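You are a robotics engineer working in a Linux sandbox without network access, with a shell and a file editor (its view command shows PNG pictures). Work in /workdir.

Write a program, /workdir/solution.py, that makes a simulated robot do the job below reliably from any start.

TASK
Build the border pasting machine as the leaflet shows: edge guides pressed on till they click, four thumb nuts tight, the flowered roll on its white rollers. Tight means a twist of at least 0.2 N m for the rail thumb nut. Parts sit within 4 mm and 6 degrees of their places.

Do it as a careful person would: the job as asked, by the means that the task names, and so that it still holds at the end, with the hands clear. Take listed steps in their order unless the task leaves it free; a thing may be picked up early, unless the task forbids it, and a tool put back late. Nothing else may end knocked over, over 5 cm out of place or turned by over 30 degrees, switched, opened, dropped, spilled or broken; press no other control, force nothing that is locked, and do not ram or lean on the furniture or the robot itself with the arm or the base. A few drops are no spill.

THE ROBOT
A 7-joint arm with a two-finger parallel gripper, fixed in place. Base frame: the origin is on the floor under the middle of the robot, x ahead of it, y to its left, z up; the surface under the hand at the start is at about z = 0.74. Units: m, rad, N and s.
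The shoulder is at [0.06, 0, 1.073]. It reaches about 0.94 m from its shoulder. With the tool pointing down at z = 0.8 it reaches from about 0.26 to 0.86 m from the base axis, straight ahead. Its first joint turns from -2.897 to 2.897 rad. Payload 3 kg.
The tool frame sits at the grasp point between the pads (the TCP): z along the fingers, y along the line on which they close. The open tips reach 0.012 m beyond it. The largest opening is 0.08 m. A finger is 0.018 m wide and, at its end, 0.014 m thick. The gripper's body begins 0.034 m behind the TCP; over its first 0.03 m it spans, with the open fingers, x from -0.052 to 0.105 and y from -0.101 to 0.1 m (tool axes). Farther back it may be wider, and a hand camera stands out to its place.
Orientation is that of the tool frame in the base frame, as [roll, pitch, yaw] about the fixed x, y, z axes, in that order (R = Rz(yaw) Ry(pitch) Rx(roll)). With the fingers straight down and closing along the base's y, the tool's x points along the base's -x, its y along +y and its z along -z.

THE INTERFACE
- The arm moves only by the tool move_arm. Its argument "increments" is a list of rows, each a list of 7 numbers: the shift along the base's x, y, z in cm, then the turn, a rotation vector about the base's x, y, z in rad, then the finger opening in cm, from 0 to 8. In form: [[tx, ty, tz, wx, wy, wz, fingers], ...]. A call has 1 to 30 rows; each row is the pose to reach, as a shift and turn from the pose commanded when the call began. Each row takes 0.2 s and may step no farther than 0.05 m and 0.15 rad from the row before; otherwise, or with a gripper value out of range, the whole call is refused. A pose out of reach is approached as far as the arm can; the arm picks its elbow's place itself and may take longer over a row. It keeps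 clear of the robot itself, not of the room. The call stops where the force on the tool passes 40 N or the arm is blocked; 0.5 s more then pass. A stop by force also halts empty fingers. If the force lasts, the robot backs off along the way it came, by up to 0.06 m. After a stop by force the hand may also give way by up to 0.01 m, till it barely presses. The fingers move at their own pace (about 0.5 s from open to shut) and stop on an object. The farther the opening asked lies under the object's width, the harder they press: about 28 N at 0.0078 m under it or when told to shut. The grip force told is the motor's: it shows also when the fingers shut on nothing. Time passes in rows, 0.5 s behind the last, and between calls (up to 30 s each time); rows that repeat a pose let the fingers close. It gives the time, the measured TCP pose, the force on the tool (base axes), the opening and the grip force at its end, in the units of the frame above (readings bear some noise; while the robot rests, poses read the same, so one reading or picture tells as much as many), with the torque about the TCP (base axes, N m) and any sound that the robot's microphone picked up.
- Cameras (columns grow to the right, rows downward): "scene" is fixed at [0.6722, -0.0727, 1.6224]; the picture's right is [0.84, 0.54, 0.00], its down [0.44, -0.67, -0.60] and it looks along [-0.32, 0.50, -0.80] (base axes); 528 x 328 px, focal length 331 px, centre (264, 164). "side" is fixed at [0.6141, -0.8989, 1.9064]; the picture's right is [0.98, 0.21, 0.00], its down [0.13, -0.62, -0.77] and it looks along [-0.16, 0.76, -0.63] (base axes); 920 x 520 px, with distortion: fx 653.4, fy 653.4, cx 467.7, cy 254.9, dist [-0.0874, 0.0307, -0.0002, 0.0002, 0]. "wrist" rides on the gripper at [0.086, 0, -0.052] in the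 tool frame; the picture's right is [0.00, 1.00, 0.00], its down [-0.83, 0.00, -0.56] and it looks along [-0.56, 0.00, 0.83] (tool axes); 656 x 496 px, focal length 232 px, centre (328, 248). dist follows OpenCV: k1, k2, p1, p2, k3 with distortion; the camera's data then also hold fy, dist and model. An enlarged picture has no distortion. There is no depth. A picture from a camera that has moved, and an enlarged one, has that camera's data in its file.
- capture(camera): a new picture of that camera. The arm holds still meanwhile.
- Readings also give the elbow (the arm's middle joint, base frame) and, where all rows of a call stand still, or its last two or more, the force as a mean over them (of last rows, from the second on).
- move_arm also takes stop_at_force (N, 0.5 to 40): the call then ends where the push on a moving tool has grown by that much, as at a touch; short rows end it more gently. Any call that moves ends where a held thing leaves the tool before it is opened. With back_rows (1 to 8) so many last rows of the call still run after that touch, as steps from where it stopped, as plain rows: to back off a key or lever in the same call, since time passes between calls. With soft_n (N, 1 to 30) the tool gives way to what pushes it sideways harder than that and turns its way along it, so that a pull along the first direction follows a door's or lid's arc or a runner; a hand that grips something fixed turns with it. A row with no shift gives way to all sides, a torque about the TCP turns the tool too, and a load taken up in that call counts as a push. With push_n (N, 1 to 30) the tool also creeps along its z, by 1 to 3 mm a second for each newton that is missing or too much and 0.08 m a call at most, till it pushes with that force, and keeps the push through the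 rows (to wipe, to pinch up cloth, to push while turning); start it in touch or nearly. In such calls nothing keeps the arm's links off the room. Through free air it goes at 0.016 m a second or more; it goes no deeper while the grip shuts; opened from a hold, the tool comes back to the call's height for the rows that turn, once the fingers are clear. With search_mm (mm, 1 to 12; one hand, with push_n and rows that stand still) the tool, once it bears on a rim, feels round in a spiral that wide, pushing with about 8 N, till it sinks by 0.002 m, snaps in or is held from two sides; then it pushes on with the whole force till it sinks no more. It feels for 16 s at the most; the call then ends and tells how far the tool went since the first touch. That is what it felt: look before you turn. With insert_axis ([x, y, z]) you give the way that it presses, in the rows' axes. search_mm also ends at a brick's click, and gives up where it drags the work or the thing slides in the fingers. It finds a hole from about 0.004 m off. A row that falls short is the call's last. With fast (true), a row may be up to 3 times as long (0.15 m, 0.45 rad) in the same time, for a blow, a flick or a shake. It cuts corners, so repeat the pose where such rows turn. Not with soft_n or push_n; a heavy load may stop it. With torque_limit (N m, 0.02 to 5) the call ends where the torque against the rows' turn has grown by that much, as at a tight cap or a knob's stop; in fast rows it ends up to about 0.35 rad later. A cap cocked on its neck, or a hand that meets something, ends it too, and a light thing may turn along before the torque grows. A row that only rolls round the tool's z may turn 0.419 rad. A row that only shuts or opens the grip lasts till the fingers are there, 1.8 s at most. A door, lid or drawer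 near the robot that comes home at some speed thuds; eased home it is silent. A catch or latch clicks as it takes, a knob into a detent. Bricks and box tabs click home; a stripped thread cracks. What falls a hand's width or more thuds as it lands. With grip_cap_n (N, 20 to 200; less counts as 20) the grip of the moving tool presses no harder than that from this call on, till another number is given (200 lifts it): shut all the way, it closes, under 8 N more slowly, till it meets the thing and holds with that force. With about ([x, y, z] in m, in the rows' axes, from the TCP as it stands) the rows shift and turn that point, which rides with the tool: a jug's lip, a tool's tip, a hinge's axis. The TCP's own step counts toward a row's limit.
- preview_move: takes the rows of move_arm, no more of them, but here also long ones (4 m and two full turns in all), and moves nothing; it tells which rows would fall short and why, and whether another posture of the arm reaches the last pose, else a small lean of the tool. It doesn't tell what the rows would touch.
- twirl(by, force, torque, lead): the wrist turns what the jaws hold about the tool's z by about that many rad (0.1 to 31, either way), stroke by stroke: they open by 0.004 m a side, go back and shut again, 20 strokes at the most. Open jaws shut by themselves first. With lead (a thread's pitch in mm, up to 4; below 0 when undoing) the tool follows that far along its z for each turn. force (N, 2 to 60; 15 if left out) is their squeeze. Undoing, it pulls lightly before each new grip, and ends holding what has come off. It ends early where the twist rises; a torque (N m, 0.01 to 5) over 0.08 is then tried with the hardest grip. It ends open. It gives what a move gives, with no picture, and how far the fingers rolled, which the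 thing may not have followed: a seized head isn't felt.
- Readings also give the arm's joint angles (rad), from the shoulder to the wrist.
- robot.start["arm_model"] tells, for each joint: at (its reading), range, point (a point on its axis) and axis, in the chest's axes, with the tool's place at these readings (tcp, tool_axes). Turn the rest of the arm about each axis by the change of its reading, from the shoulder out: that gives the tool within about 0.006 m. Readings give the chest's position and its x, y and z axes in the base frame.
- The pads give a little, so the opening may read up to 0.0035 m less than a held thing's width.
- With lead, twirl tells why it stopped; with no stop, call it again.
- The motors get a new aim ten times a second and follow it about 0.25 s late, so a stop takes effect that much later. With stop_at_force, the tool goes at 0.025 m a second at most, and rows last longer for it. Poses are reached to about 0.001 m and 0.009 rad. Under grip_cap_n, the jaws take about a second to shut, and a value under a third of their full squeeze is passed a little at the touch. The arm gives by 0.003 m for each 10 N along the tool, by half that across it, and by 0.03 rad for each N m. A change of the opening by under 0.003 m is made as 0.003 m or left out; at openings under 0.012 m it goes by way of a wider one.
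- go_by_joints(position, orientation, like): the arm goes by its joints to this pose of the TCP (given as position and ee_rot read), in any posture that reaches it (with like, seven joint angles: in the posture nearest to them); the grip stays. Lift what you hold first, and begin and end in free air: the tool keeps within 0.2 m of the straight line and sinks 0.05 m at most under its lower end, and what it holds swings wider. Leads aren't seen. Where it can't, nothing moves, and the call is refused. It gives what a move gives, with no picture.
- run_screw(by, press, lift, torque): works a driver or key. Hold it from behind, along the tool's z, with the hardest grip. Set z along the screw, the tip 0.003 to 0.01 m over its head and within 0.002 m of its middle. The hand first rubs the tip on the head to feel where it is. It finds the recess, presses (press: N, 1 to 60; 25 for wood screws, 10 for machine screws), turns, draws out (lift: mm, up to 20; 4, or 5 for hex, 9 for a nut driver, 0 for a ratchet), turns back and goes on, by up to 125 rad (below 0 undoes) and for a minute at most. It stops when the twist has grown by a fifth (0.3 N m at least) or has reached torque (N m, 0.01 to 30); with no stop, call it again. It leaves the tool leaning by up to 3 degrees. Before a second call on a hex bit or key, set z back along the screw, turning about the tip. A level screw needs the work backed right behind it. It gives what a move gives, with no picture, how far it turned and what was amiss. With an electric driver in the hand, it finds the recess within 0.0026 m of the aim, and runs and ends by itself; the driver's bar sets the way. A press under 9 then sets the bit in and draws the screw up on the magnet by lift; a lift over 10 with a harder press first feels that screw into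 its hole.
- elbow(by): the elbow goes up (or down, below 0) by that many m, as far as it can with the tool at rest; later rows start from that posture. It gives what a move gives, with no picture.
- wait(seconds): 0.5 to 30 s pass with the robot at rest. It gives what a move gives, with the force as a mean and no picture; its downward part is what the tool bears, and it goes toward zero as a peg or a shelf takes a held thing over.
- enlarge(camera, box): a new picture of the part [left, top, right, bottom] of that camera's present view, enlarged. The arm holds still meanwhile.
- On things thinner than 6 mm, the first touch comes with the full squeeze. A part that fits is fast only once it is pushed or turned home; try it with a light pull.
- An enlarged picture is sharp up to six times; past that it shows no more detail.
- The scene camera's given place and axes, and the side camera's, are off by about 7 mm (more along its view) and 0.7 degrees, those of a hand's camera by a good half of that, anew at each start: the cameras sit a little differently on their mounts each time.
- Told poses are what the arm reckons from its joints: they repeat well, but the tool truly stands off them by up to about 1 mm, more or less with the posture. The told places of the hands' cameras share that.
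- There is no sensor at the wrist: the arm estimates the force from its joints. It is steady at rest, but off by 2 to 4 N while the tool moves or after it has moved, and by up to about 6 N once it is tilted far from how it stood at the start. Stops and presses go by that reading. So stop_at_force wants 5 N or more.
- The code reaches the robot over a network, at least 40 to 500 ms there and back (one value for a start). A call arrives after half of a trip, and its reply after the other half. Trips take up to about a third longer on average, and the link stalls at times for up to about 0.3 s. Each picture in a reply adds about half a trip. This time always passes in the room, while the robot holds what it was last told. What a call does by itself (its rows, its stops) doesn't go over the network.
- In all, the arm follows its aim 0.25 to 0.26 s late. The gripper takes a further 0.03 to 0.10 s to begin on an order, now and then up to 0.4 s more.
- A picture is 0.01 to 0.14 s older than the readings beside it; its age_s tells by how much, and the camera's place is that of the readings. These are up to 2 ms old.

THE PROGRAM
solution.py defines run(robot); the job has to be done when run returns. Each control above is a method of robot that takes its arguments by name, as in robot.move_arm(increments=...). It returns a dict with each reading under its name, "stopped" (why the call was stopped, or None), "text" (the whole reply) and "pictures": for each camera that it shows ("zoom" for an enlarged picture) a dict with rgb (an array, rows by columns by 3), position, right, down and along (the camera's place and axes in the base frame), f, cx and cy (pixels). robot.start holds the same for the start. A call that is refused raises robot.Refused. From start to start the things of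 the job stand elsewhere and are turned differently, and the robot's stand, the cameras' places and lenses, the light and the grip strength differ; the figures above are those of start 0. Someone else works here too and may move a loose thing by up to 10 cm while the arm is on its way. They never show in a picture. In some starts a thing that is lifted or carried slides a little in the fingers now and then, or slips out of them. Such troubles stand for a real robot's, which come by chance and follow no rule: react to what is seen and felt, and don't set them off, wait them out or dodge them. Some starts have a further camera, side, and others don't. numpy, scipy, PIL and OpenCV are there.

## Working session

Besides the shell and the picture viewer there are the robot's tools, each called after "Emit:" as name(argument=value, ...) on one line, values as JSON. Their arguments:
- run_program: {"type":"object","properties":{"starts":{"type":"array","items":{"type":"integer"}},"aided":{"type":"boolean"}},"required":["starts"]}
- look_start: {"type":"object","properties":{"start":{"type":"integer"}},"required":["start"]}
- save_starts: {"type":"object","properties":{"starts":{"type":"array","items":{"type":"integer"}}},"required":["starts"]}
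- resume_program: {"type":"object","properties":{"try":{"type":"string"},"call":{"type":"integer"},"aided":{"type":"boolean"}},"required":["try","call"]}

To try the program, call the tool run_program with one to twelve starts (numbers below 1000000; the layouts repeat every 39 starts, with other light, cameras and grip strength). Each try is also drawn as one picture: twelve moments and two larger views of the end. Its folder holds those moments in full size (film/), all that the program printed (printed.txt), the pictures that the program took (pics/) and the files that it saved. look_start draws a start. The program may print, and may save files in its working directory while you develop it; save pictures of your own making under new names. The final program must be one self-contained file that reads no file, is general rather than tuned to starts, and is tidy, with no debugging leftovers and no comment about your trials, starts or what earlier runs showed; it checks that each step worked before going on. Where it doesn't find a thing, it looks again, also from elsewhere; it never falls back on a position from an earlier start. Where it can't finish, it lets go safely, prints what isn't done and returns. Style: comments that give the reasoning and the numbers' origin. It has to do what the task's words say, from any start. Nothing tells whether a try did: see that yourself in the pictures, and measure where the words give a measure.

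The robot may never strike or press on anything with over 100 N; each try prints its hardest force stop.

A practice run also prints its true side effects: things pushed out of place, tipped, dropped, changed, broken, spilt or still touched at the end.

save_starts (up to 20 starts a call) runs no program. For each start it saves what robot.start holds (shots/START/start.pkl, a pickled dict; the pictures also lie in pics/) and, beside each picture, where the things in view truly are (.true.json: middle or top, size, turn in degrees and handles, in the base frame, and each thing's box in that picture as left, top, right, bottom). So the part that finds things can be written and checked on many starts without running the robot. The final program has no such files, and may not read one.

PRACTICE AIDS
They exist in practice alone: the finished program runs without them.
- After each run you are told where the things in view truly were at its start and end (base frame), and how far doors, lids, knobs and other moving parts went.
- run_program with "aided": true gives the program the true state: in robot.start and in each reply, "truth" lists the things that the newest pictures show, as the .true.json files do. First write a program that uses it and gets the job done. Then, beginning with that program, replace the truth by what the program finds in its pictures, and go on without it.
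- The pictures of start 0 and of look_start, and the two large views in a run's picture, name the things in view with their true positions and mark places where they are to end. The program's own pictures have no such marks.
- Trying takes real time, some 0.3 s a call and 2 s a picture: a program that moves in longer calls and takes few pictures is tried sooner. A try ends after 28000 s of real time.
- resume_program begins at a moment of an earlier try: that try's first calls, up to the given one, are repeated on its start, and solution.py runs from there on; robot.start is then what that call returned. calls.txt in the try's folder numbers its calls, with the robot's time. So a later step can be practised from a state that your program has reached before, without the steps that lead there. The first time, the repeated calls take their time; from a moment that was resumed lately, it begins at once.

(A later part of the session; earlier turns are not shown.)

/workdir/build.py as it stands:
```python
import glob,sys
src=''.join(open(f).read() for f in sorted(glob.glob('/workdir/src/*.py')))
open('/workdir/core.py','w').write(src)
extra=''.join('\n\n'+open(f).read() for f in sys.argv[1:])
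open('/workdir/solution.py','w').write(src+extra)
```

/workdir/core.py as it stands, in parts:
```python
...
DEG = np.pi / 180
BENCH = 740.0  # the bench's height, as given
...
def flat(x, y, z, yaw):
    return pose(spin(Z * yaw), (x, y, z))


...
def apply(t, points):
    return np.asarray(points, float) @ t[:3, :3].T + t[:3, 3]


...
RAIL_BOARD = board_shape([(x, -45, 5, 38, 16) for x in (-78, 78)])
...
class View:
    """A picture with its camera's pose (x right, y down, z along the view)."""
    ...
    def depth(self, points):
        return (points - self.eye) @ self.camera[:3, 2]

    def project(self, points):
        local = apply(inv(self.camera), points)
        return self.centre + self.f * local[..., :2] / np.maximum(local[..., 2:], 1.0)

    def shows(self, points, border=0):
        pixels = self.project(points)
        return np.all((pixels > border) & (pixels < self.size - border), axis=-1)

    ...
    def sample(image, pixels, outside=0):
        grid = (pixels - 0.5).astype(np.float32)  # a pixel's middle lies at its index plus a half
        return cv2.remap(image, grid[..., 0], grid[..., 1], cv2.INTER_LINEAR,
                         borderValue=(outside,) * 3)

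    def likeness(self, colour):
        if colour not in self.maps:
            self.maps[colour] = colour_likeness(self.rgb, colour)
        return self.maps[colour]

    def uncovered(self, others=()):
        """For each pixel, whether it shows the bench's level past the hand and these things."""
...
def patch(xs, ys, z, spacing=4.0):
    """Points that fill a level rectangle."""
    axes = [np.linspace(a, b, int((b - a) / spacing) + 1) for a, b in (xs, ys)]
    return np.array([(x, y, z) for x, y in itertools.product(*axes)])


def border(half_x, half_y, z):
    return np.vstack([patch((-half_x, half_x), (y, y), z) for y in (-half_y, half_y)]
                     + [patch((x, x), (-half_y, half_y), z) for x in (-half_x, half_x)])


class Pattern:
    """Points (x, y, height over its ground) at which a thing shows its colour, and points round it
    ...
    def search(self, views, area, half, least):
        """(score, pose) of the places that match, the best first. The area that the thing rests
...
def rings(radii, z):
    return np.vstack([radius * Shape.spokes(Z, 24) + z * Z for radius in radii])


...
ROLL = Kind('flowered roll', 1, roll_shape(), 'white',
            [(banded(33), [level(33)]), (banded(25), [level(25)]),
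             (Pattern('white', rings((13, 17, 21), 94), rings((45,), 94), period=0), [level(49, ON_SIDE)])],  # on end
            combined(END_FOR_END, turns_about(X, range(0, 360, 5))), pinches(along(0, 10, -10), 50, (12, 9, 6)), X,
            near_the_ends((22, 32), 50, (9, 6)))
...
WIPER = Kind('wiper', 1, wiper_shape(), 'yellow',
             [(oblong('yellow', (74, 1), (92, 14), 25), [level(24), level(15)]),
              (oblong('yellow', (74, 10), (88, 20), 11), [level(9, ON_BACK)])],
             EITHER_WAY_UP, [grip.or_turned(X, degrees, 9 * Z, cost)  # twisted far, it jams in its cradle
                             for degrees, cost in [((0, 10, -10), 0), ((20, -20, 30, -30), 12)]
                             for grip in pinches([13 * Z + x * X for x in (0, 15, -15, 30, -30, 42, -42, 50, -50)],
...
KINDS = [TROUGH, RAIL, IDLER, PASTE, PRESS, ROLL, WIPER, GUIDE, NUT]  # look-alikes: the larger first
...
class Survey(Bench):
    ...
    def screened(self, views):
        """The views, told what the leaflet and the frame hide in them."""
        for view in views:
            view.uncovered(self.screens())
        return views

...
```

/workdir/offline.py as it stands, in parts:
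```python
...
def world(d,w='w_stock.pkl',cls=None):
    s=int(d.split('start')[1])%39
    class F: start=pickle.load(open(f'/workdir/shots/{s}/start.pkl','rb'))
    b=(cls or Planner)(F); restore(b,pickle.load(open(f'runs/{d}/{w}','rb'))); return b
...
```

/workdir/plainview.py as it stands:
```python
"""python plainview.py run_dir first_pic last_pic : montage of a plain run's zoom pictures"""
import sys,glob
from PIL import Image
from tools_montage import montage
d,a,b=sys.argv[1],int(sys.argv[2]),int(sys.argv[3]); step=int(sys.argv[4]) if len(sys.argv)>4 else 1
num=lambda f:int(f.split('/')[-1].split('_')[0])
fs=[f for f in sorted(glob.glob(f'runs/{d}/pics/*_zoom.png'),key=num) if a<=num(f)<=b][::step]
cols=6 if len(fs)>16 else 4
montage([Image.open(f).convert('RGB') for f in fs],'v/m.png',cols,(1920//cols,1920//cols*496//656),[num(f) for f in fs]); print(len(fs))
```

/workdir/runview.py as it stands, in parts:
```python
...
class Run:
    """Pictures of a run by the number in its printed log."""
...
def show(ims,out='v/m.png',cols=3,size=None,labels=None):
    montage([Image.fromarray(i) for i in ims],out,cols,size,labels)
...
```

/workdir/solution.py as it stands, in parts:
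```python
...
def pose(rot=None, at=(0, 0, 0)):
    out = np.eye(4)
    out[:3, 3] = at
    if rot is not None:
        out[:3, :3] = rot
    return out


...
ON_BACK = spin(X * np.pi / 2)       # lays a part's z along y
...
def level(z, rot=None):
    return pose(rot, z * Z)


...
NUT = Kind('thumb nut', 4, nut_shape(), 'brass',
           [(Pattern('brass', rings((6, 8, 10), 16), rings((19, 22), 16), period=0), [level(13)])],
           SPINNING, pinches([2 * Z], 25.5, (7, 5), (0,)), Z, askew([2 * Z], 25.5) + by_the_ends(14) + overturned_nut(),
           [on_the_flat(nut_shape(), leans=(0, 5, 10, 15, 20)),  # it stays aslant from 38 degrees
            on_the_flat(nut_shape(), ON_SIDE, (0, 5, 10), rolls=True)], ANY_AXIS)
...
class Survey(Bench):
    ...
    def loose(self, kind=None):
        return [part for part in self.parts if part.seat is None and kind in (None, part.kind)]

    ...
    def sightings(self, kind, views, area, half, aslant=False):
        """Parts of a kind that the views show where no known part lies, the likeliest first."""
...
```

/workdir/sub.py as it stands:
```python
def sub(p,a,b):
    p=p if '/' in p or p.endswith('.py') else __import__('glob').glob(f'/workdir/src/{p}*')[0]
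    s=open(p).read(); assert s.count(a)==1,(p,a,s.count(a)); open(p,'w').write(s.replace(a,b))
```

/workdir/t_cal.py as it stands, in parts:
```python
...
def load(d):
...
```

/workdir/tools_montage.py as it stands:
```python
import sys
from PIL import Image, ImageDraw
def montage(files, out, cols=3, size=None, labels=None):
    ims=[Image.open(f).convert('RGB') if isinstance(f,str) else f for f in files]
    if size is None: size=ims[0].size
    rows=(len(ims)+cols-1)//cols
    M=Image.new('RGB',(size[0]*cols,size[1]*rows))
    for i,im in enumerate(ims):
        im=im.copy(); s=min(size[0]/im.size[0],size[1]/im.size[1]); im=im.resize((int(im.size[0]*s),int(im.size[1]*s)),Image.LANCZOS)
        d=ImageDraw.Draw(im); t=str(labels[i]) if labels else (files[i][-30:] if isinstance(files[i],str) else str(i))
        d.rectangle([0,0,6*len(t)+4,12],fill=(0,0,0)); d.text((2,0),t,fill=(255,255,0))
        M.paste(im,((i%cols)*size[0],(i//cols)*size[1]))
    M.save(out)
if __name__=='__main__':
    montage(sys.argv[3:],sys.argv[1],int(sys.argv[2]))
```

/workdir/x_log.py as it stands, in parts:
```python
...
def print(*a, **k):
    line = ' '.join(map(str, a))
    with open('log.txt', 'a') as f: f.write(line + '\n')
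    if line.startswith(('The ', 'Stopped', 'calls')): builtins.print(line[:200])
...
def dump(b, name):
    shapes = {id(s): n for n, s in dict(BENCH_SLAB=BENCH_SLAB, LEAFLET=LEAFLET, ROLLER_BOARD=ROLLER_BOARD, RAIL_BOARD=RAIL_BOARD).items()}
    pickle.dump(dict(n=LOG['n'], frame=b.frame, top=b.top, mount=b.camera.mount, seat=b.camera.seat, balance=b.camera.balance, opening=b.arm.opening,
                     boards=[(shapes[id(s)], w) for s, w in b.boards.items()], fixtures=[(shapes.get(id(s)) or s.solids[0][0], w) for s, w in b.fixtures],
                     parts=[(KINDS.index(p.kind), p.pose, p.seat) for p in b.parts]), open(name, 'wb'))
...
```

Emit:
run_program(starts=[86,55], aided=true)

```text
start 86: the program ran to its end; ended at 1090 s after 479 calls; force stops 0; side effects: none; picture: runs/044_start86/film.png
truly, at the start (base frame, m): pasting machine frame middle [0.376, 0.404, 0.789], turned -42.0 degrees; ribbed paste roller middle [0.049, 0.636, 0.776], turned -44.0 degrees; press roller middle [0.091, 0.596, 0.764], turned -44.0 degrees; idler roller middle [0.125, 0.563, 0.762], turned -44.0 degrees; idler roller middle [0.158, 0.53, 0.762], turned -44.0 degrees; wiper bar middle [0.257, 0.503, 0.749], turned 67.0 degrees; flowered border roll middle [0.177, 0.714, 0.773], turned -44.0 degrees; paste trough middle [0.699, 0.294, 0.76], turned -61.0 degrees; keeper rail middle [0.54, 0.148, 0.76], turned -42.0 degrees; keeper rail middle [0.569, 0.18, 0.76], turned -42.0 degrees; edge guide middle [0.396, 0.587, 0.748], turned -3.0 degrees; edge guide middle [0.283, 0.613, 0.755], turned -77.0 degrees; rail thumb nut middle [0.59, 0.411, 0.747], turned 70.0 degrees; rail thumb nut middle [0.412, 0.18, 0.755], turned 70.0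 degrees; rail thumb nut middle [0.525, 0.042, 0.753], turned 136.0 degrees; rail thumb nut middle [0.517, 0.305, 0.755], turned -121.0 degrees
truly, at the end (base frame, m): pasting machine frame middle [0.376, 0.404, 0.789], turned -42.0 degrees; ribbed paste roller middle [0.049, 0.636, 0.776], turned -44.0 degrees; press roller middle [0.091, 0.596, 0.764], turned -44.0 degrees; idler roller middle [0.125, 0.563, 0.762], turned -44.0 degrees; idler roller middle [0.158, 0.53, 0.762], turned -44.0 degrees; wiper bar middle [0.257, 0.503, 0.749], turned 67.0 degrees; flowered border roll middle [0.177, 0.714, 0.773], turned -44.0 degrees; paste trough middle [0.699, 0.294, 0.76], turned -61.0 degrees; keeper rail middle [0.54, 0.148, 0.76], turned -42.0 degrees; keeper rail middle [0.569, 0.18, 0.76], turned -42.0 degrees; edge guide middle [0.396, 0.587, 0.748], turned -3.0 degrees; edge guide middle [0.283, 0.613, 0.755], turned -77.0 degrees; rail thumb nut middle [0.59, 0.411, 0.747], turned 70.0 degrees; rail thumb nut middle [0.412, 0.18, 0.755], turned 70.0 degrees; rail thumb nut middle [0.525, 0.042, 0.753], turned 136.0 degrees; rail thumb nut middle [0.517, 0.305, 0.755], turned -121.0 degrees
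stock missing {'thumb nut': 1} nuts [[590.0, 411.0, 747.0], [517.0, 304.0, 755.0], [412.0, 180.0, 755.0]] frame [375.8, 404.5, 740.0] heaps 1 boards 2 call 158
8 views
(0, 75) missing {'thumb nut': 1} nuts [[590.0, 411.0, 747.0], [411.0, 180.0, 756.0], [517.0, 304.0, 755.0]] frame [375.7, 404.3, 740.0] heaps 1 boards 2 call 361
8 views
(60, -75) missing {} nuts [[590.0, 411.0, 747.0], [517.0, 304.0, 755.0], [411.0, 180.0, 756.0], [525.0, 42.0, 753.0]] frame [375.5, 404.5, 740.0] heaps 1 boards 2 call 479

start 55: the program ran to its end; ended at 888 s after 372 calls; force stops 0; side effects: none; picture: runs/044_start55/film.png
truly, at the start (base frame, m): pasting machine frame middle [0.35, 0.385, 0.789], turned -149.0 degrees; ribbed paste roller middle [0.024, 0.593, 0.776], turned -42.0 degrees; press roller middle [0.067, 0.554, 0.764], turned -42.0 degrees; idler roller middle [0.103, 0.521, 0.762], turned -42.0 degrees; idler roller middle [0.137, 0.491, 0.762], turned -42.0 degrees; wiper bar middle [0.172, 0.458, 0.764], turned -42.0 degrees; flowered border roll middle [0.15, 0.675, 0.773], turned -42.0 degrees; paste trough middle [0.641, 0.246, 0.76], turned -36.0 degrees; keeper rail middle [0.512, 0.117, 0.76], turned -46.0 degrees; keeper rail middle [0.543, 0.147, 0.76], turned -46.0 degrees; edge guide middle [0.278, 0.591, 0.755], turned -103.0 degrees; edge guide middle [0.296, 0.643, 0.747], turned -93.0 degrees; rail thumb nut middle [0.583, 0.349, 0.751], turned 146.0 degrees; rail thumb nut middle [0.443, 0.133, 0.755], turned 137.0 degrees; rail thumb nut middle [0.481, 0.029, 0.749], turned 117.0 degrees; rail thumb nut middle [0.633, 0.108, 0.755], turned 143.0 degrees
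truly, at the end (base frame, m): pasting machine frame middle [0.35, 0.385, 0.789], turned -149.0 degrees; ribbed paste roller middle [0.024, 0.593, 0.776], turned -42.0 degrees; press roller middle [0.067, 0.554, 0.764], turned -42.0 degrees; idler roller middle [0.103, 0.521, 0.762], turned -42.0 degrees; idler roller middle [0.137, 0.491, 0.762], turned -42.0 degrees; wiper bar middle [0.172, 0.458, 0.764], turned -42.0 degrees; flowered border roll middle [0.15, 0.675, 0.773], turned -42.0 degrees; paste trough middle [0.641, 0.246, 0.76], turned -36.0 degrees; keeper rail middle [0.512, 0.117, 0.76], turned -46.0 degrees; keeper rail middle [0.543, 0.147, 0.76], turned -46.0 degrees; edge guide middle [0.278, 0.591, 0.755], turned -103.0 degrees; edge guide middle [0.296, 0.643, 0.747], turned -93.0 degrees; rail thumb nut middle [0.583, 0.349, 0.751], turned 146.0 degrees; rail thumb nut middle [0.443, 0.133, 0.755], turned 137.0 degrees; rail thumb nut middle [0.481, 0.029, 0.749], turned 117.0 degrees; rail thumb nut middle [0.633, 0.108, 0.755], turned 143.0 degrees
stock missing {} nuts [[443.0, 133.0, 755.0], [481.0, 29.0, 750.0], [632.0, 108.0, 756.0], [582.0, 349.0, 753.0]] frame [349.4, 385.8, 740.0] heaps 1 boards 2 call 137
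8 views
(0, 75) missing {} nuts [[443.0, 133.0, 756.0], [481.0, 29.0, 749.0], [582.0, 350.0, 752.0], [632.0, 109.0, 756.0]] frame [349.0, 386.0, 740.1] heaps 1 boards 2 call 255
8 views
(60, -75) missing {} nuts [[582.0, 349.0, 753.0], [481.0, 29.0, 749.0], [632.0, 108.0, 756.0], [443.0, 133.0, 755.0]] frame [349.5, 385.8, 740.1] heaps 1 boards 2 call 372
```

```bash
cd /workdir; cat > t_86f.py <<'E'
from offline import *
import core
R=Run('044_start86'); b=world('044_start86',cls=Job); ns=sorted(R.files); nut=np.array([525,42,753.])
a=[n for n in ns if n>158][:8]; c=[n for n in ns if n>361][:8]
sets={'stock':[R(n) for n in ns[:13]],'t75':[R(n) for n in a],'t-75':[R(n) for n in c]}
num=lambda f:int(f.split('/')[-1].split('_')[0]); fs={num(f):f for f in glob.glob('runs/043_start86/pics/*_zoom.png')}
for k,(lo,hi) in dict(r1=(703,725),r2=(765,787),r3=(897,921)).items(): sets[k]=[View(dev.load(fs[n]),R.st['balance']) for n in sorted(fs) if lo<=n<=hi]
for v in sets.values(): b.screened(v)
pickle.dump({k:[(v.rgb,v.camera,v.f,v.centre,v.uncovered()) for v in vs] for k,vs in sets.items()},open('/tmp/sets86.pkl','wb'))
ims=[];labs=[]
for k,vs in sets.items():
    for v in vs:
        if v.shows(nut,10) and v.sample(v.uncovered(),v.project(nut)[None,None])[0,0]>0.5:
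            x,y=v.project(nut).astype(int); h=int(30*v.f/v.depth(nut)); sl=np.s_[max(0,y-h):y+h,max(0,x-h):x+h]
            ims+=[np.uint8(np.clip(v.rgb[sl],0,255)),np.uint8(np.dstack([v.likeness('brass')[sl]]*3)*255)]; labs+=[k,'']
            p=v.sample(v.rgb,v.project(nut+rings((0,3,6),9)*(1,1,1))[None])[0]; q=v.sample(v.rgb,v.project(apply(b.boards[RAIL_BOARD],patch((-60,60),(40,100),8,20)))[None])[0]
            print(k,'nut',np.median(p,0).round(),'board',np.median(q,0).round(), 'b/g %.2f %.2f r/g %.2f %.2f'%(np.median(p[:,2]/p[:,1]),np.median(q[:,2]/(q[:,1]+1e-3)),np.median(p[:,0]/p[:,1]),np.median(q[:,0]/(q[:,1]+1e-3))))
show(ims,cols=8,size=(220,220),labels=labs)
E
timeout 500 python -u t_86f.py
```

```text
Traceback (most recent call last):
  File "/workdir/t_86f.py", line 3, in <module>
    R=Run('044_start86'); b=world('044_start86',cls=Job); ns=sorted(R.files); nut=np.array([525,42,753.])
  File "/workdir/runview.py", line 11, in __init__
    s.d=d; s.st=pickle.load(open(state if '/' in state else d+'/'+state,'rb')); s.tools=pickle.load(open(d+'/tools.pkl','rb'))
                            ~~~~^^^^^^^^^^^^^^^^^^^^^^^^^^^^^^^^^^^^^^^^^^^^^
FileNotFoundError: [Errno 2] No such file or directory: 'runs/044_start86/w_stock.pkl'
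```

```bash
cd /workdir; cat > t_86f.py <<'E'
from offline import *
b=world('028_start47',cls=Job); b.frame=flat(375.7,404.4,BENCH,-42.3*DEG); nut=np.array([525,42,753.]); bal=(0.938,1,1.099)
num=lambda f:int(f.split('/')[-1].split('_')[0])
f44=sorted(glob.glob('runs/044_start86/pics/*_zoom.png'),key=num); calls=list(pickle.load(open('runs/044_start86/tools.pkl','rb'))); f44=dict(zip(calls,f44))
V=lambda f:View(dev.load(f),bal)
sets={'stock':[V(f44[n]) for n in calls[:13]],'t75':[V(f44[n]) for n in calls if n>158][:8],'t-75':[V(f44[n]) for n in calls if n>361][:8]}
fs={num(f):f for f in glob.glob('runs/043_start86/pics/*_zoom.png')}
for k,(lo,hi) in dict(r1=(703,725),r2=(765,787),r3=(897,921)).items(): sets[k]=[V(fs[n]) for n in sorted(fs) if lo<=n<=hi]
for v in sets.values(): b.screened(v)
if __name__=='__main__':
  ims=[];labs=[]
  for k,vs in sets.items():
    for v in vs:
        if v.shows(nut,10) and v.sample(v.uncovered(),v.project(nut)[None,None])[0,0]>0.5:
            x,y=v.project(nut).astype(int); h=int(30*v.f/v.depth(nut)); sl=np.s_[max(0,y-h):y+h,max(0,x-h):x+h]
            ims+=[np.uint8(np.clip(v.rgb[sl],0,255)),np.uint8(np.dstack([v.likeness('brass')[sl]]*3)*255)]; labs+=[k,'']
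            p=v.sample(v.rgb,v.project(nut+rings((0,3,6),6))[None])[0]; q=v.sample(v.rgb,v.project(np.array([570,90,748])+rings((0,8,16),0))[None])[0]
            print(k,'nut',np.median(p,0).round(),'board',np.median(q,0).round(), 'b/g %.2f %.2f r/g %.2f %.2f'%(np.median(p[:,2]/p[:,1]),np.median(q[:,2]/(q[:,1]+1e-3)),np.median(p[:,0]/p[:,1]),np.median(q[:,0]/(q[:,1]+1e-3))))
  show(ims,cols=8,size=(220,220),labels=labs)
E
timeout 500 python -u t_86f.py
```

```text
stock nut [201. 178. 127.] board [187. 161. 111.] b/g 0.71 0.69 r/g 1.12 1.16
stock nut [181. 156.  85.] board [173. 149. 102.] b/g 0.53 0.68 r/g 1.16 1.16
stock nut [41. 40. 31.] board [176. 152. 104.] b/g 0.78 0.69 r/g 1.03 1.16
stock nut [116.  89.  13.] board [165. 144. 104.] b/g 0.14 0.74 r/g 1.31 1.13
t75 nut [178. 155.  96.] board [177. 153. 105.] b/g 0.63 0.69 r/g 1.15 1.16
t75 nut [204. 182. 132.] board [174. 150. 104.] b/g 0.72 0.69 r/g 1.11 1.16
t-75 nut [167. 146.  72.] board [196. 171. 122.] b/g 0.49 0.72 r/g 1.15 1.14
t-75 nut [207. 192. 150.] board [186. 161. 111.] b/g 0.78 0.69 r/g 1.08 1.16
r1 nut [198. 175. 124.] board [191. 165. 116.] b/g 0.71 0.70 r/g 1.12 1.15
r1 nut [181. 154.  74.] board [181. 156. 107.] b/g 0.48 0.69 r/g 1.17 1.16
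r2 nut [201. 183. 146.] board [196. 170. 120.] b/g 0.80 0.70 r/g 1.09 1.15
r2 nut [185. 164. 110.] board [177. 153. 106.] b/g 0.67 0.69 r/g 1.13 1.16
r3 nut [181. 165. 125.] board [187. 163. 115.] b/g 0.75 0.70 r/g 1.10 1.15
r3 nut [182. 156.  80.] board [167. 143.  96.] b/g 0.51 0.67 r/g 1.17 1.17
r3 nut [180. 152.  58.] board [198. 170. 117.] b/g 0.40 0.69 r/g 1.17 1.16
```

View /workdir/v/m.png

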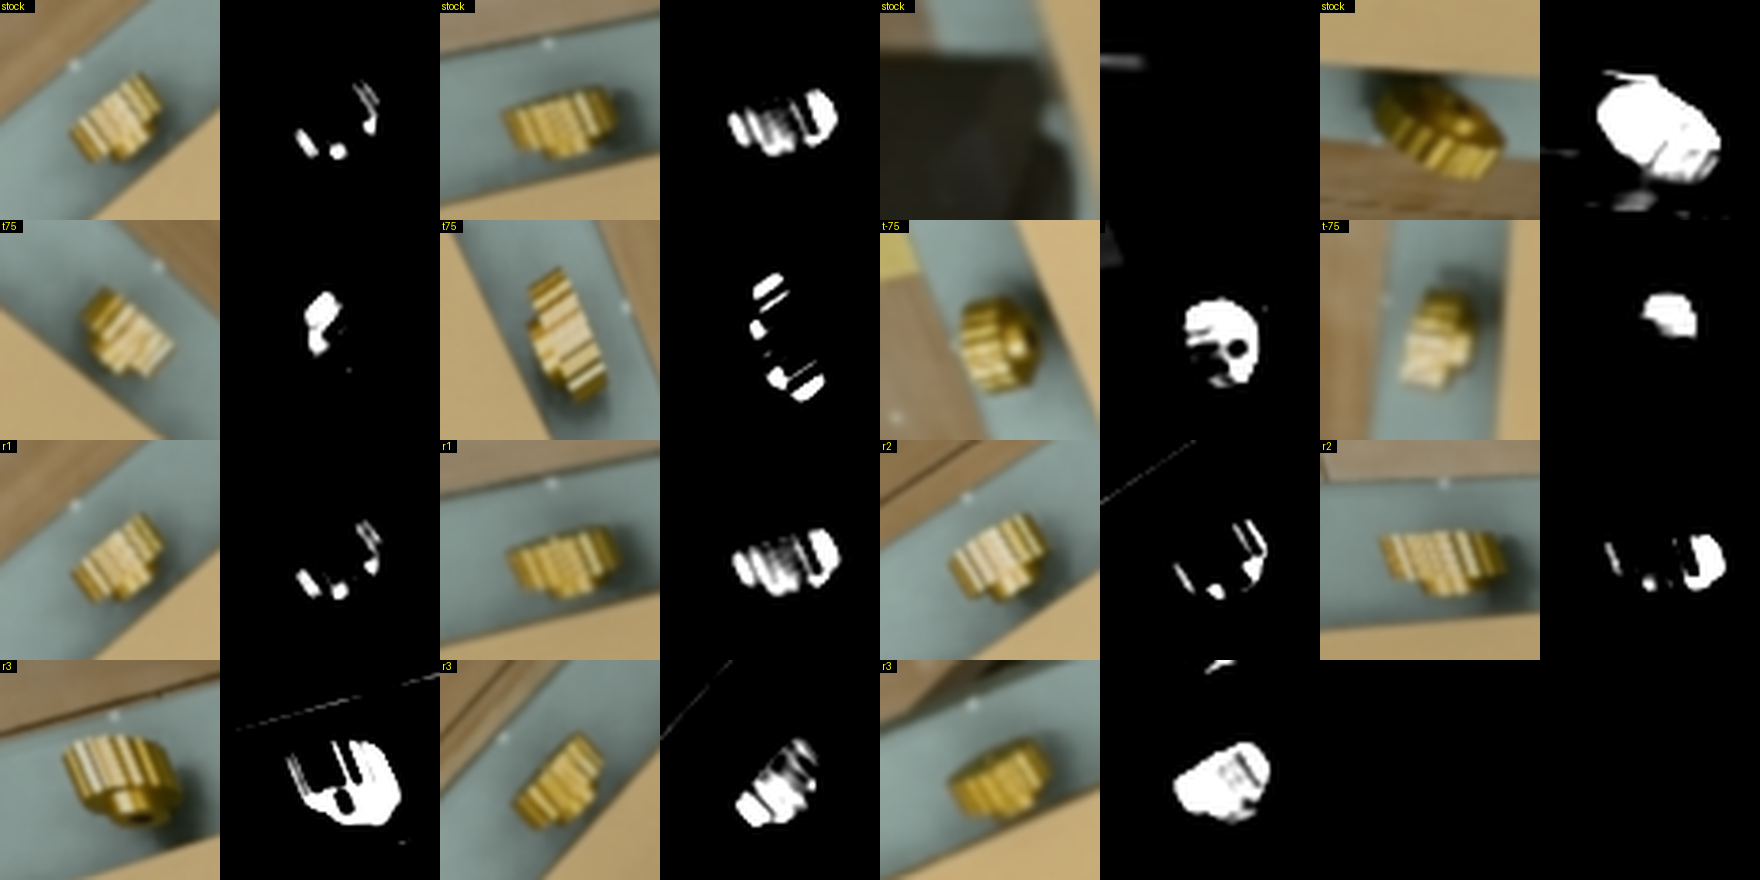

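```bash
cd /workdir; cat > t_86g.py <<'E'
exec(open('t_86f.py').read().split("if __name__")[0])
def P(inside,outside,w,**k):
    p=Pattern('tan',inside,outside,**k); p.weights[len(inside):]*=w; return p
pats={'ring2':P(rings((2,5),20),rings((16,19),14),2,period=0),'ring3':P(rings((2,5),20),rings((16,19),14),3,period=0),
 'obl2':P(patch((-9,9),(-3,3),18,3),border(18,14,14),2),'obl3':P(patch((-9,9),(-3,3),18,3),border(18,14,14),3)}
for name,views in sets.items():
    for k,p in pats.items():
        found=p.search(views,b.top[0],b.top[1]+10,0.15)
        print(name,k,' '.join(('*%.2f*' if np.linalg.norm(w[:2,3]-nut[:2])<14 else '%.2f')%s+('(%d,%d)'%tuple(w[:2,3]) if k=='obl3' else '') for s,w in found[:12]))
E
timeout 500 python -u t_86g.py
```

```text
stock ring2 0.82 0.76 0.75 0.70 0.51 0.50 0.49 0.46 0.40 0.38 0.35 0.27
stock ring3 0.82 0.76 0.75 0.57 0.44 0.44 0.35 0.26 0.22 0.21 0.21 0.17
stock obl2 0.76 0.61 0.60 0.59 0.54 *0.50* 0.50 0.48 0.47 0.46 0.44 0.38
stock obl3 0.67(589,413) 0.58(-186,850) 0.54(328,978) 0.48(370,950) 0.44(347,1015) 0.38(-222,851) *0.33*(525,42) 0.31(643,88) 0.28(-19,598) 0.26(-19,1049) 0.21(-248,821) 0.20(335,954)
t75 ring2 0.92 0.89 0.85 0.61 0.61 0.55 0.52 *0.52* 0.41 0.40 0.35 0.30
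t75 ring3 0.89 0.88 0.85 0.61 0.55 0.55 0.46 0.40 0.40 *0.33*
t75 obl2 0.93 *0.77* 0.56 0.55 0.54 0.54 0.52 0.49 0.48 0.42 0.36 0.34
t75 obl3 0.89(588,409) *0.73*(522,39) 0.56(370,944) 0.50(-184,858) 0.50(-179,848) 0.49(329,974) 0.48(346,1005) 0.38(354,414) 0.34(457,604) 0.33(465,244) 0.29(639,84) 0.26(519,530)
t-75 ring2 0.87 0.46 0.44 0.42 0.42 0.42 0.40 0.38 0.33 0.29 0.26 0.26
t-75 ring3 0.81 0.46 0.44 0.42 0.42 0.38 0.21 0.19 0.17 0.16 0.16 0.15
t-75 obl2 0.86 *0.62* 0.57 0.49 0.46 0.45 0.39 0.38 0.38 0.37 0.36 0.36
t-75 obl3 0.81(593,412) *0.46*(528,42) 0.45(-144,878) 0.39(333,978) 0.38(640,83) 0.38(374,949) 0.37(348,1013) 0.35(-199,736) 0.26(25,652) 0.25(368,502) 0.25(-20,597) 0.25(13,640)
r1 ring2 0.84 0.81 0.81 0.75 0.60 0.55 0.52 *0.51* 0.50 0.49 0.46 0.45
r1 ring3 0.81 0.81 0.78 0.75 0.50 0.46 0.44 0.39 0.32 *0.32* 0.32 0.26
r1 obl2 0.82 *0.82* 0.65 0.65 0.62 0.61 0.56 0.49 0.48 0.47 0.47 0.46
r1 obl3 0.77(589,413) *0.77*(523,43) 0.60(355,354) 0.57(-186,847) 0.56(425,434) 0.56(328,978) 0.47(366,948) 0.46(346,1011) 0.46(409,304) 0.43(-222,851) 0.38(283,1024) 0.36(389,315)
r2 ring2 0.88 0.64 0.58 0.56 0.44 0.35 0.33 0.32 0.31 0.29 *0.28* 0.27
r2 ring3 0.82 0.61 0.58 0.56 0.30 0.24 0.22 0.22 0.22 0.20 0.19 0.19
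r2 obl2 0.88 *0.63* 0.48 0.46 0.45 0.45 0.43 0.36 0.33 0.32 0.31 0.30
r2 obl3 0.83(592,413) *0.56*(522,45) 0.48(329,976) 0.43(363,946) 0.37(352,374) 0.35(346,1013) 0.33(405,443) 0.31(359,381) 0.28(483,380) 0.25(-181,841) 0.25(434,321) 0.24(-143,914)
r3 ring2 0.84 0.64 0.61 0.52 0.51 0.51 0.48 *0.48* 0.46 0.44 0.40 0.38
r3 ring3 0.77 0.54 0.46 0.45 0.42 0.40 0.36 0.32 0.29 0.27 0.27 0.26
r3 obl2 0.84 0.66 0.66 0.66 *0.64* 0.61 0.57 0.56 0.54 0.47 0.44 0.43
r3 obl3 0.78(589,413) 0.59(423,441) 0.57(353,359) 0.53(-179,848) 0.51(1008,383) *0.49*(525,42) 0.43(386,321) 0.42(300,932) 0.41(-220,847) 0.39(284,934) 0.34(458,399) 0.32(744,603)
```

```bash
cd /workdir; cat > e12.py <<'E'
from sub import sub
sub('25',"""    at which it doesn't. It looks the same again after a turn by `period`.\"\"\"

    def __init__(self, colour, inside, outside, period=np.pi, cell=2.0):
""","""    at which it doesn't; these count `strict` times. It looks the same again after a turn by `period`.\"\"\"

    def __init__(self, colour, inside, outside, period=np.pi, cell=2.0, strict=1):
""")
sub('25',"""np.full(len(outside), -1 / len(outside))]""","""np.full(len(outside), -strict / len(outside))]""")
sub('28',"""period=0), [level(13)])],
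""","""period=0), [level(13)]),
            # On its side it can glint in the boards' colour; unlike their corners, it has bench all round.
            (Pattern('tan', patch((-9, 9), (-3, 3), 18, 3), border(18, 14, 14), strict=2),
             [level(13), level(13, ON_BACK)])],
""")
sub('45',"""len(found) < kind.count + 3 and""","""len(found) < kind.count + 3 * len(kind.sights) and""")
sub('70',"""# Each look round the bench is shifted (mm) or turned (degrees) from the others: a glint can wash
# out a metal part's colour, but only within some 10 degrees of one direction.
""","""# Each look round the bench is shifted (mm) or turned (degrees) from the others, so that glints
# and hidden corners fall elsewhere.
""")
E
python e12.py; python build.py; awk 'length>120' solution.py
cat > t_86h.py <<'E'
exec(open('t_86f.py').read().split("if __name__")[0])
keep=[p for p in b.parts if p.kind is not NUT]; nuts=np.array([(590,411),(412,180),(517,305),(525,42)])
for name,views in sets.items():
    b.parts=list(keep); t=time.time(); f=b.sightings(NUT,views,b.top[0],b.top[1]+10)
    print(name,' '.join((['a','b','c','SIDE'][d.argmin()] if d.min()<14 else '-')+'%.2f'%p.score for p in f for d in [np.linalg.norm(nuts-p.pose[:2,3],axis=1)]),'%.0fs'%(time.time()-t),flush=True)
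E
cat > t_nuts2.py <<'E'
from offline import *
import os,sys
runs=sorted(d.split('/')[1] for d in glob.glob('runs/0[234]*') if os.path.exists(f'{d}/w_stock.pkl') and os.path.exists(f'{d}/tools.pkl') and d.split('/')[1][:3] in ('028','030','036','037','039','041'))
for d in runs[int(sys.argv[1])::2]:
    R=Run(d); b=world(d,cls=Job); nuts=np.array([p.pose[:2,3] for p in b.loose(NUT)])
    if len(nuts)<4: continue
    views=b.screened([R(n) for n in sorted(R.files)[:14] if n!=sorted(R.files)[13]]); b.parts=[p for p in b.parts if p.kind is not NUT]; b.boards={}
    f=b.sightings(NUT,views,b.top[0],b.top[1]+10)
    print(d,' '.join(('T' if np.linalg.norm(nuts-p.pose[:2,3],axis=1).min()<12 else '-')+'%.2f'%p.score for p in f),flush=True)
E
timeout 200 python -u t_86h.py; (timeout 350 python -u t_nuts2.py 0 > a.txt 2>&1 &) ; timeout 350 python -u t_nuts2.py 1 > b.txt 2>&1; sleep 10; sort a.txt b.txt
```

```text
stock a1.57 c1.42 b1.35 SIDE1.03 -0.95 -0.91 -0.84 -0.71 -0.66 -0.65 1s
t75 a1.79 b1.62 c1.54 SIDE1.28 -0.96 -0.94 -0.87 -0.70 -0.70 -0.67 1s
t-75 a1.72 c1.48 b1.28 SIDE1.26 -0.96 -0.92 -0.84 -0.75 -0.74 -0.61 1s
r1 b1.82 a1.73 c1.72 SIDE1.31 -1.03 -0.98 -0.95 -0.87 -0.83 -0.78 1s
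r2 a1.76 c1.60 b1.29 SIDE1.16 -0.91 -0.88 -0.84 -0.79 -0.69 -0.67 1s
r3 c1.85 a1.73 b1.49 SIDE1.28 -1.10 -1.05 -1.00 -1.00 -0.95 -0.89 1s
028_start47 T1.84 T1.71 T1.53 T1.02 -0.98 -0.85 -0.80 -0.80 -0.64 -0.61
028_start49 T1.79 T1.77 T1.64 T1.43 -0.87 -0.75 -0.72 -0.70 -0.68 -0.61
028_start52 T1.79 T1.58 T1.58 T1.54 -0.86 -0.83 -0.76 -0.71 -0.71 -0.64
028_start56 T1.84 T1.81 T1.75 T1.48 -0.92 -0.85 -0.72 -0.67 -0.67
028_start64 T1.78 T1.76 T1.65 T1.38 -0.86 -0.85 -0.78 -0.76 -0.74 -0.66
028_start73 T1.80 T1.75 T1.73 T1.57 -0.83 -0.78 -0.74 -0.67 -0.62 -0.58
030_start116 T1.84 T1.83 T1.79 T1.59 -0.83 -0.83 -0.69 -0.68 -0.67 -0.64
030_start142 T1.73 T1.73 T1.66 T1.46 -0.85 -0.82 -0.81 -0.76 -0.75 -0.66
030_start55 T1.71 T1.55 T1.55 T1.40 -1.13 -0.98 -0.88 -0.81 -0.68 -0.67
030_start59 T1.41 T1.39 T1.36 T1.33 -0.80 -0.80 -0.71
030_start62 T1.79 T1.78 T1.47 T1.45 -0.95 -0.89 -0.85 -0.80 -0.72 -0.63
036_start60 T1.68 T1.53 T1.47 T1.31 -0.84 -0.83 -0.82 -0.66 -0.64 -0.62
036_start61 T1.73 T1.64 T1.58 T1.54 -0.98 -0.91 -0.79 -0.75 -0.70 -0.60
036_start65 T1.76 T1.63 T1.60 T1.38 -0.91 -0.90 -0.79 -0.69 -0.64 -0.62
036_start66 T1.83 T1.65 T1.61 T1.26 -1.17 -0.93 -0.82 -0.81 -0.63 -0.60
036_start67 T1.80 T1.61 T1.48 T1.31 -1.01 -0.84 -0.80 -0.78 -0.69 -0.54
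036_start68 T1.84 T1.50 T1.37 T1.34 -0.88 -0.85 -0.83 -0.78 -0.75 -0.67
037_start110 T1.85 T1.70 T1.69 T1.54 -0.81 -0.81 -0.81 -0.69 -0.60 -0.58
037_start69 T1.71 T1.52 T1.44 T1.29 -0.90 -0.87 -0.83 -0.76 -0.70 -0.65
037_start70 T1.78 T1.75 T1.64 T1.61 -0.94 -0.91 -0.89 -0.87 -0.81 -0.70
037_start72 T1.77 T1.53 T1.31 T1.25 -0.82 -0.66 -0.61 -0.61 -0.55
037_start74 T1.81 T1.74 T1.58 T1.45 -0.93 -0.86 -0.79 -0.75 -0.74 -0.73
037_start76 T1.84 T1.76 T1.74 T1.55 -0.85 -0.83 -0.81 -0.79 -0.75 -0.64
039_start109 T1.79 T1.66 T1.63 T1.63 -0.97 -0.87 -0.86 -0.78 -0.77 -0.67
039_start128 T1.81 T1.78 T1.73 T1.47 -0.81 -0.80 -0.76 -0.73 -0.63 -0.61
039_start155 T1.84 T1.79 T1.69 T1.55 -0.92 -0.73 -0.69 -0.69 -0.67 -0.57
039_start192 T1.85 T1.63 T1.58 T1.49 -0.95 -0.87 -0.76 -0.74
039_start81 T1.71 T1.70 T1.66 T1.41 -0.84 -0.83 -0.81 -0.76 -0.74 -0.66
039_start87 T1.84 T1.72 T1.52 T1.48 -1.06 -0.82 -0.79 -0.76 -0.71 -0.66
041_start117 T1.77 T1.67 T1.43 T1.33 -0.81 -0.80 -0.74 -0.68 -0.68 -0.65
041_start231 T1.80 T1.48 T1.39 T1.38 -0.93 -0.81 -0.76 -0.68 -0.64 -0.57
041_start43 T1.78 T1.76 T1.75 T1.70 -0.94 -0.86 -0.83 -0.83 -0.78 -0.76
041_start44 T1.84 T1.64 T1.53 T1.43 -0.88 -0.87 -0.77 -0.72 -0.64 -0.62
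041_start45 T1.83 T1.77 T1.56 T1.53 -0.92 -0.84 -0.80 -0.79 -0.74 -0.70
041_start80 T1.80 T1.76 T1.65 T1.41 -1.06 -0.81 -0.81 -0.79 -0.76 -0.70
```

```bash
cd /workdir; cat > t_nuts3.py <<'E'
from offline import *
import os,sys
runs=sorted(d.split('/')[1] for d in glob.glob('runs/0[234]*') if os.path.exists(f'{d}/w_stock.pkl') and os.path.exists(f'{d}/tools.pkl') and d.split('/')[1][:3] in ('028','030','036','037','039','041'))
for d in runs[int(sys.argv[1])::2]:
    R=Run(d); b=world(d,cls=Job); allp=list(b.parts)
    if len(allp)<15: continue
    views=b.screened([R(n) for n in sorted(R.files)[:13]]); b.boards={}; out=[]
    for kind in (ROLL,WIPER):
        true=[p for p in allp if p.kind is kind][0].pose[:2,3]; b.parts=[p for p in allp if KINDS.index(p.kind)<KINDS.index(kind)]
        f=b.sightings(kind,views,b.top[0],b.top[1]+10)
        out.append(' '.join(('T' if np.linalg.norm(true-p.pose[:2,3])<15 else '-')+'%.2f'%p.score for p in f[:3])+f' ({len(f)})')
    print(d,' | '.join(out),flush=True)
E
(timeout 450 python -u t_nuts3.py 0 > a.txt 2>&1 &) ; timeout 450 python -u t_nuts3.py 1 > b.txt 2>&1; sleep 10; sort a.txt b.txt
```

```text
028_start47 T1.64 -0.96 -0.88 (10) | T1.65 -0.93 -0.89 (3)
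028_start49 T1.64 -0.79 -0.78 (10) | T1.59 -0.88 -0.87 (5)
028_start52 T1.52 -0.89 -0.80 (10) | T1.68 -0.99 -0.93 (6)
028_start56 T1.69 -0.77 -0.77 (10) | T1.83 -0.55 (2)
028_start64 T1.70 -1.13 -0.86 (10) | T1.78 -0.90 -0.88 (7)
028_start73 T1.59 -0.88 -0.81 (10) | T1.70 -0.58 -0.58 (3)
030_start116 T1.59 -0.86 -0.70 (10) | T1.75 -0.83 -0.48 (3)
030_start142 T1.65 -1.08 -0.91 (10) | T1.74 -0.93 -0.92 (7)
030_start55 T1.60 -0.97 -0.91 (10) | T1.75 -0.64 (2)
030_start59 T1.61 -1.22 -1.09 (10) | T1.75 (1)
030_start62 T1.56 -0.95 -0.84 (10) | T1.73 -0.76 -0.73 (6)
036_start60 T1.68 -0.97 -0.85 (10) | T1.62 -0.92 (2)
036_start61 T1.64 -0.99 -0.85 (10) | T1.75 (1)
036_start65 T1.72 -0.81 -0.75 (10) | T1.81 T1.14 (2)
036_start66 T1.62 -1.07 -0.99 (10) | T1.73 -0.81 (2)
036_start67 T1.61 -0.92 -0.88 (10) | T1.71 (1)
036_start68 T1.67 -0.97 -0.93 (10) | T1.63 -0.85 -0.82 (3)
037_start110 T1.68 -0.85 -0.79 (10) | T1.70 -0.76 (2)
037_start69 T1.64 -0.97 -0.83 (10) | T1.71 -0.92 -0.88 (5)
037_start70 T1.72 -0.87 -0.85 (10) | T1.74 -0.87 -0.58 (3)
037_start72 T1.71 -0.88 -0.78 (10) | T1.76 (1)
037_start74 T1.65 -0.87 -0.76 (10) | T1.74 -0.52 (2)
037_start76 T1.56 -1.03 -0.90 (10) | T1.12 -1.04 -1.03 (7)
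039_start109 T1.66 -0.82 -0.77 (10) | T1.58 -0.98 -0.93 (6)
039_start128 T1.66 -0.91 -0.75 (10) | T1.58 -0.91 -0.89 (6)
039_start155 T1.59 -0.83 -0.78 (10) | T1.67 -0.92 -0.73 (5)
039_start192 T1.62 -0.91 -0.89 (10) | T1.72 (1)
039_start81 T1.60 -0.99 -0.78 (10) | T1.57 -1.05 -1.03 (7)
039_start87 T1.61 -0.88 -0.84 (10) | T1.78 (1)
041_start117 T1.63 -1.20 -0.95 (10) | T1.68 -0.96 -0.88 (3)
041_start231 T1.63 -0.86 -0.84 (10) | T1.72 (1)
041_start43 T1.71 -0.94 -0.87 (10) | T1.62 -0.99 -0.92 (7)
041_start44 T1.63 -0.97 -0.84 (10) | T1.78 -0.76 (2)
041_start45 T1.67 -0.80 -0.77 (10) | T1.77 (1)
041_start80 T1.60 -0.80 -0.79 (10) | T1.60 -0.86 -0.67 (3)
```

```bash
cd /workdir; python build.py; python -c "import solution"; md5sum solution.py; cp solution.py sol_045.py
```

```text
44118b307e902c085f80a96eee47a195  solution.py
```

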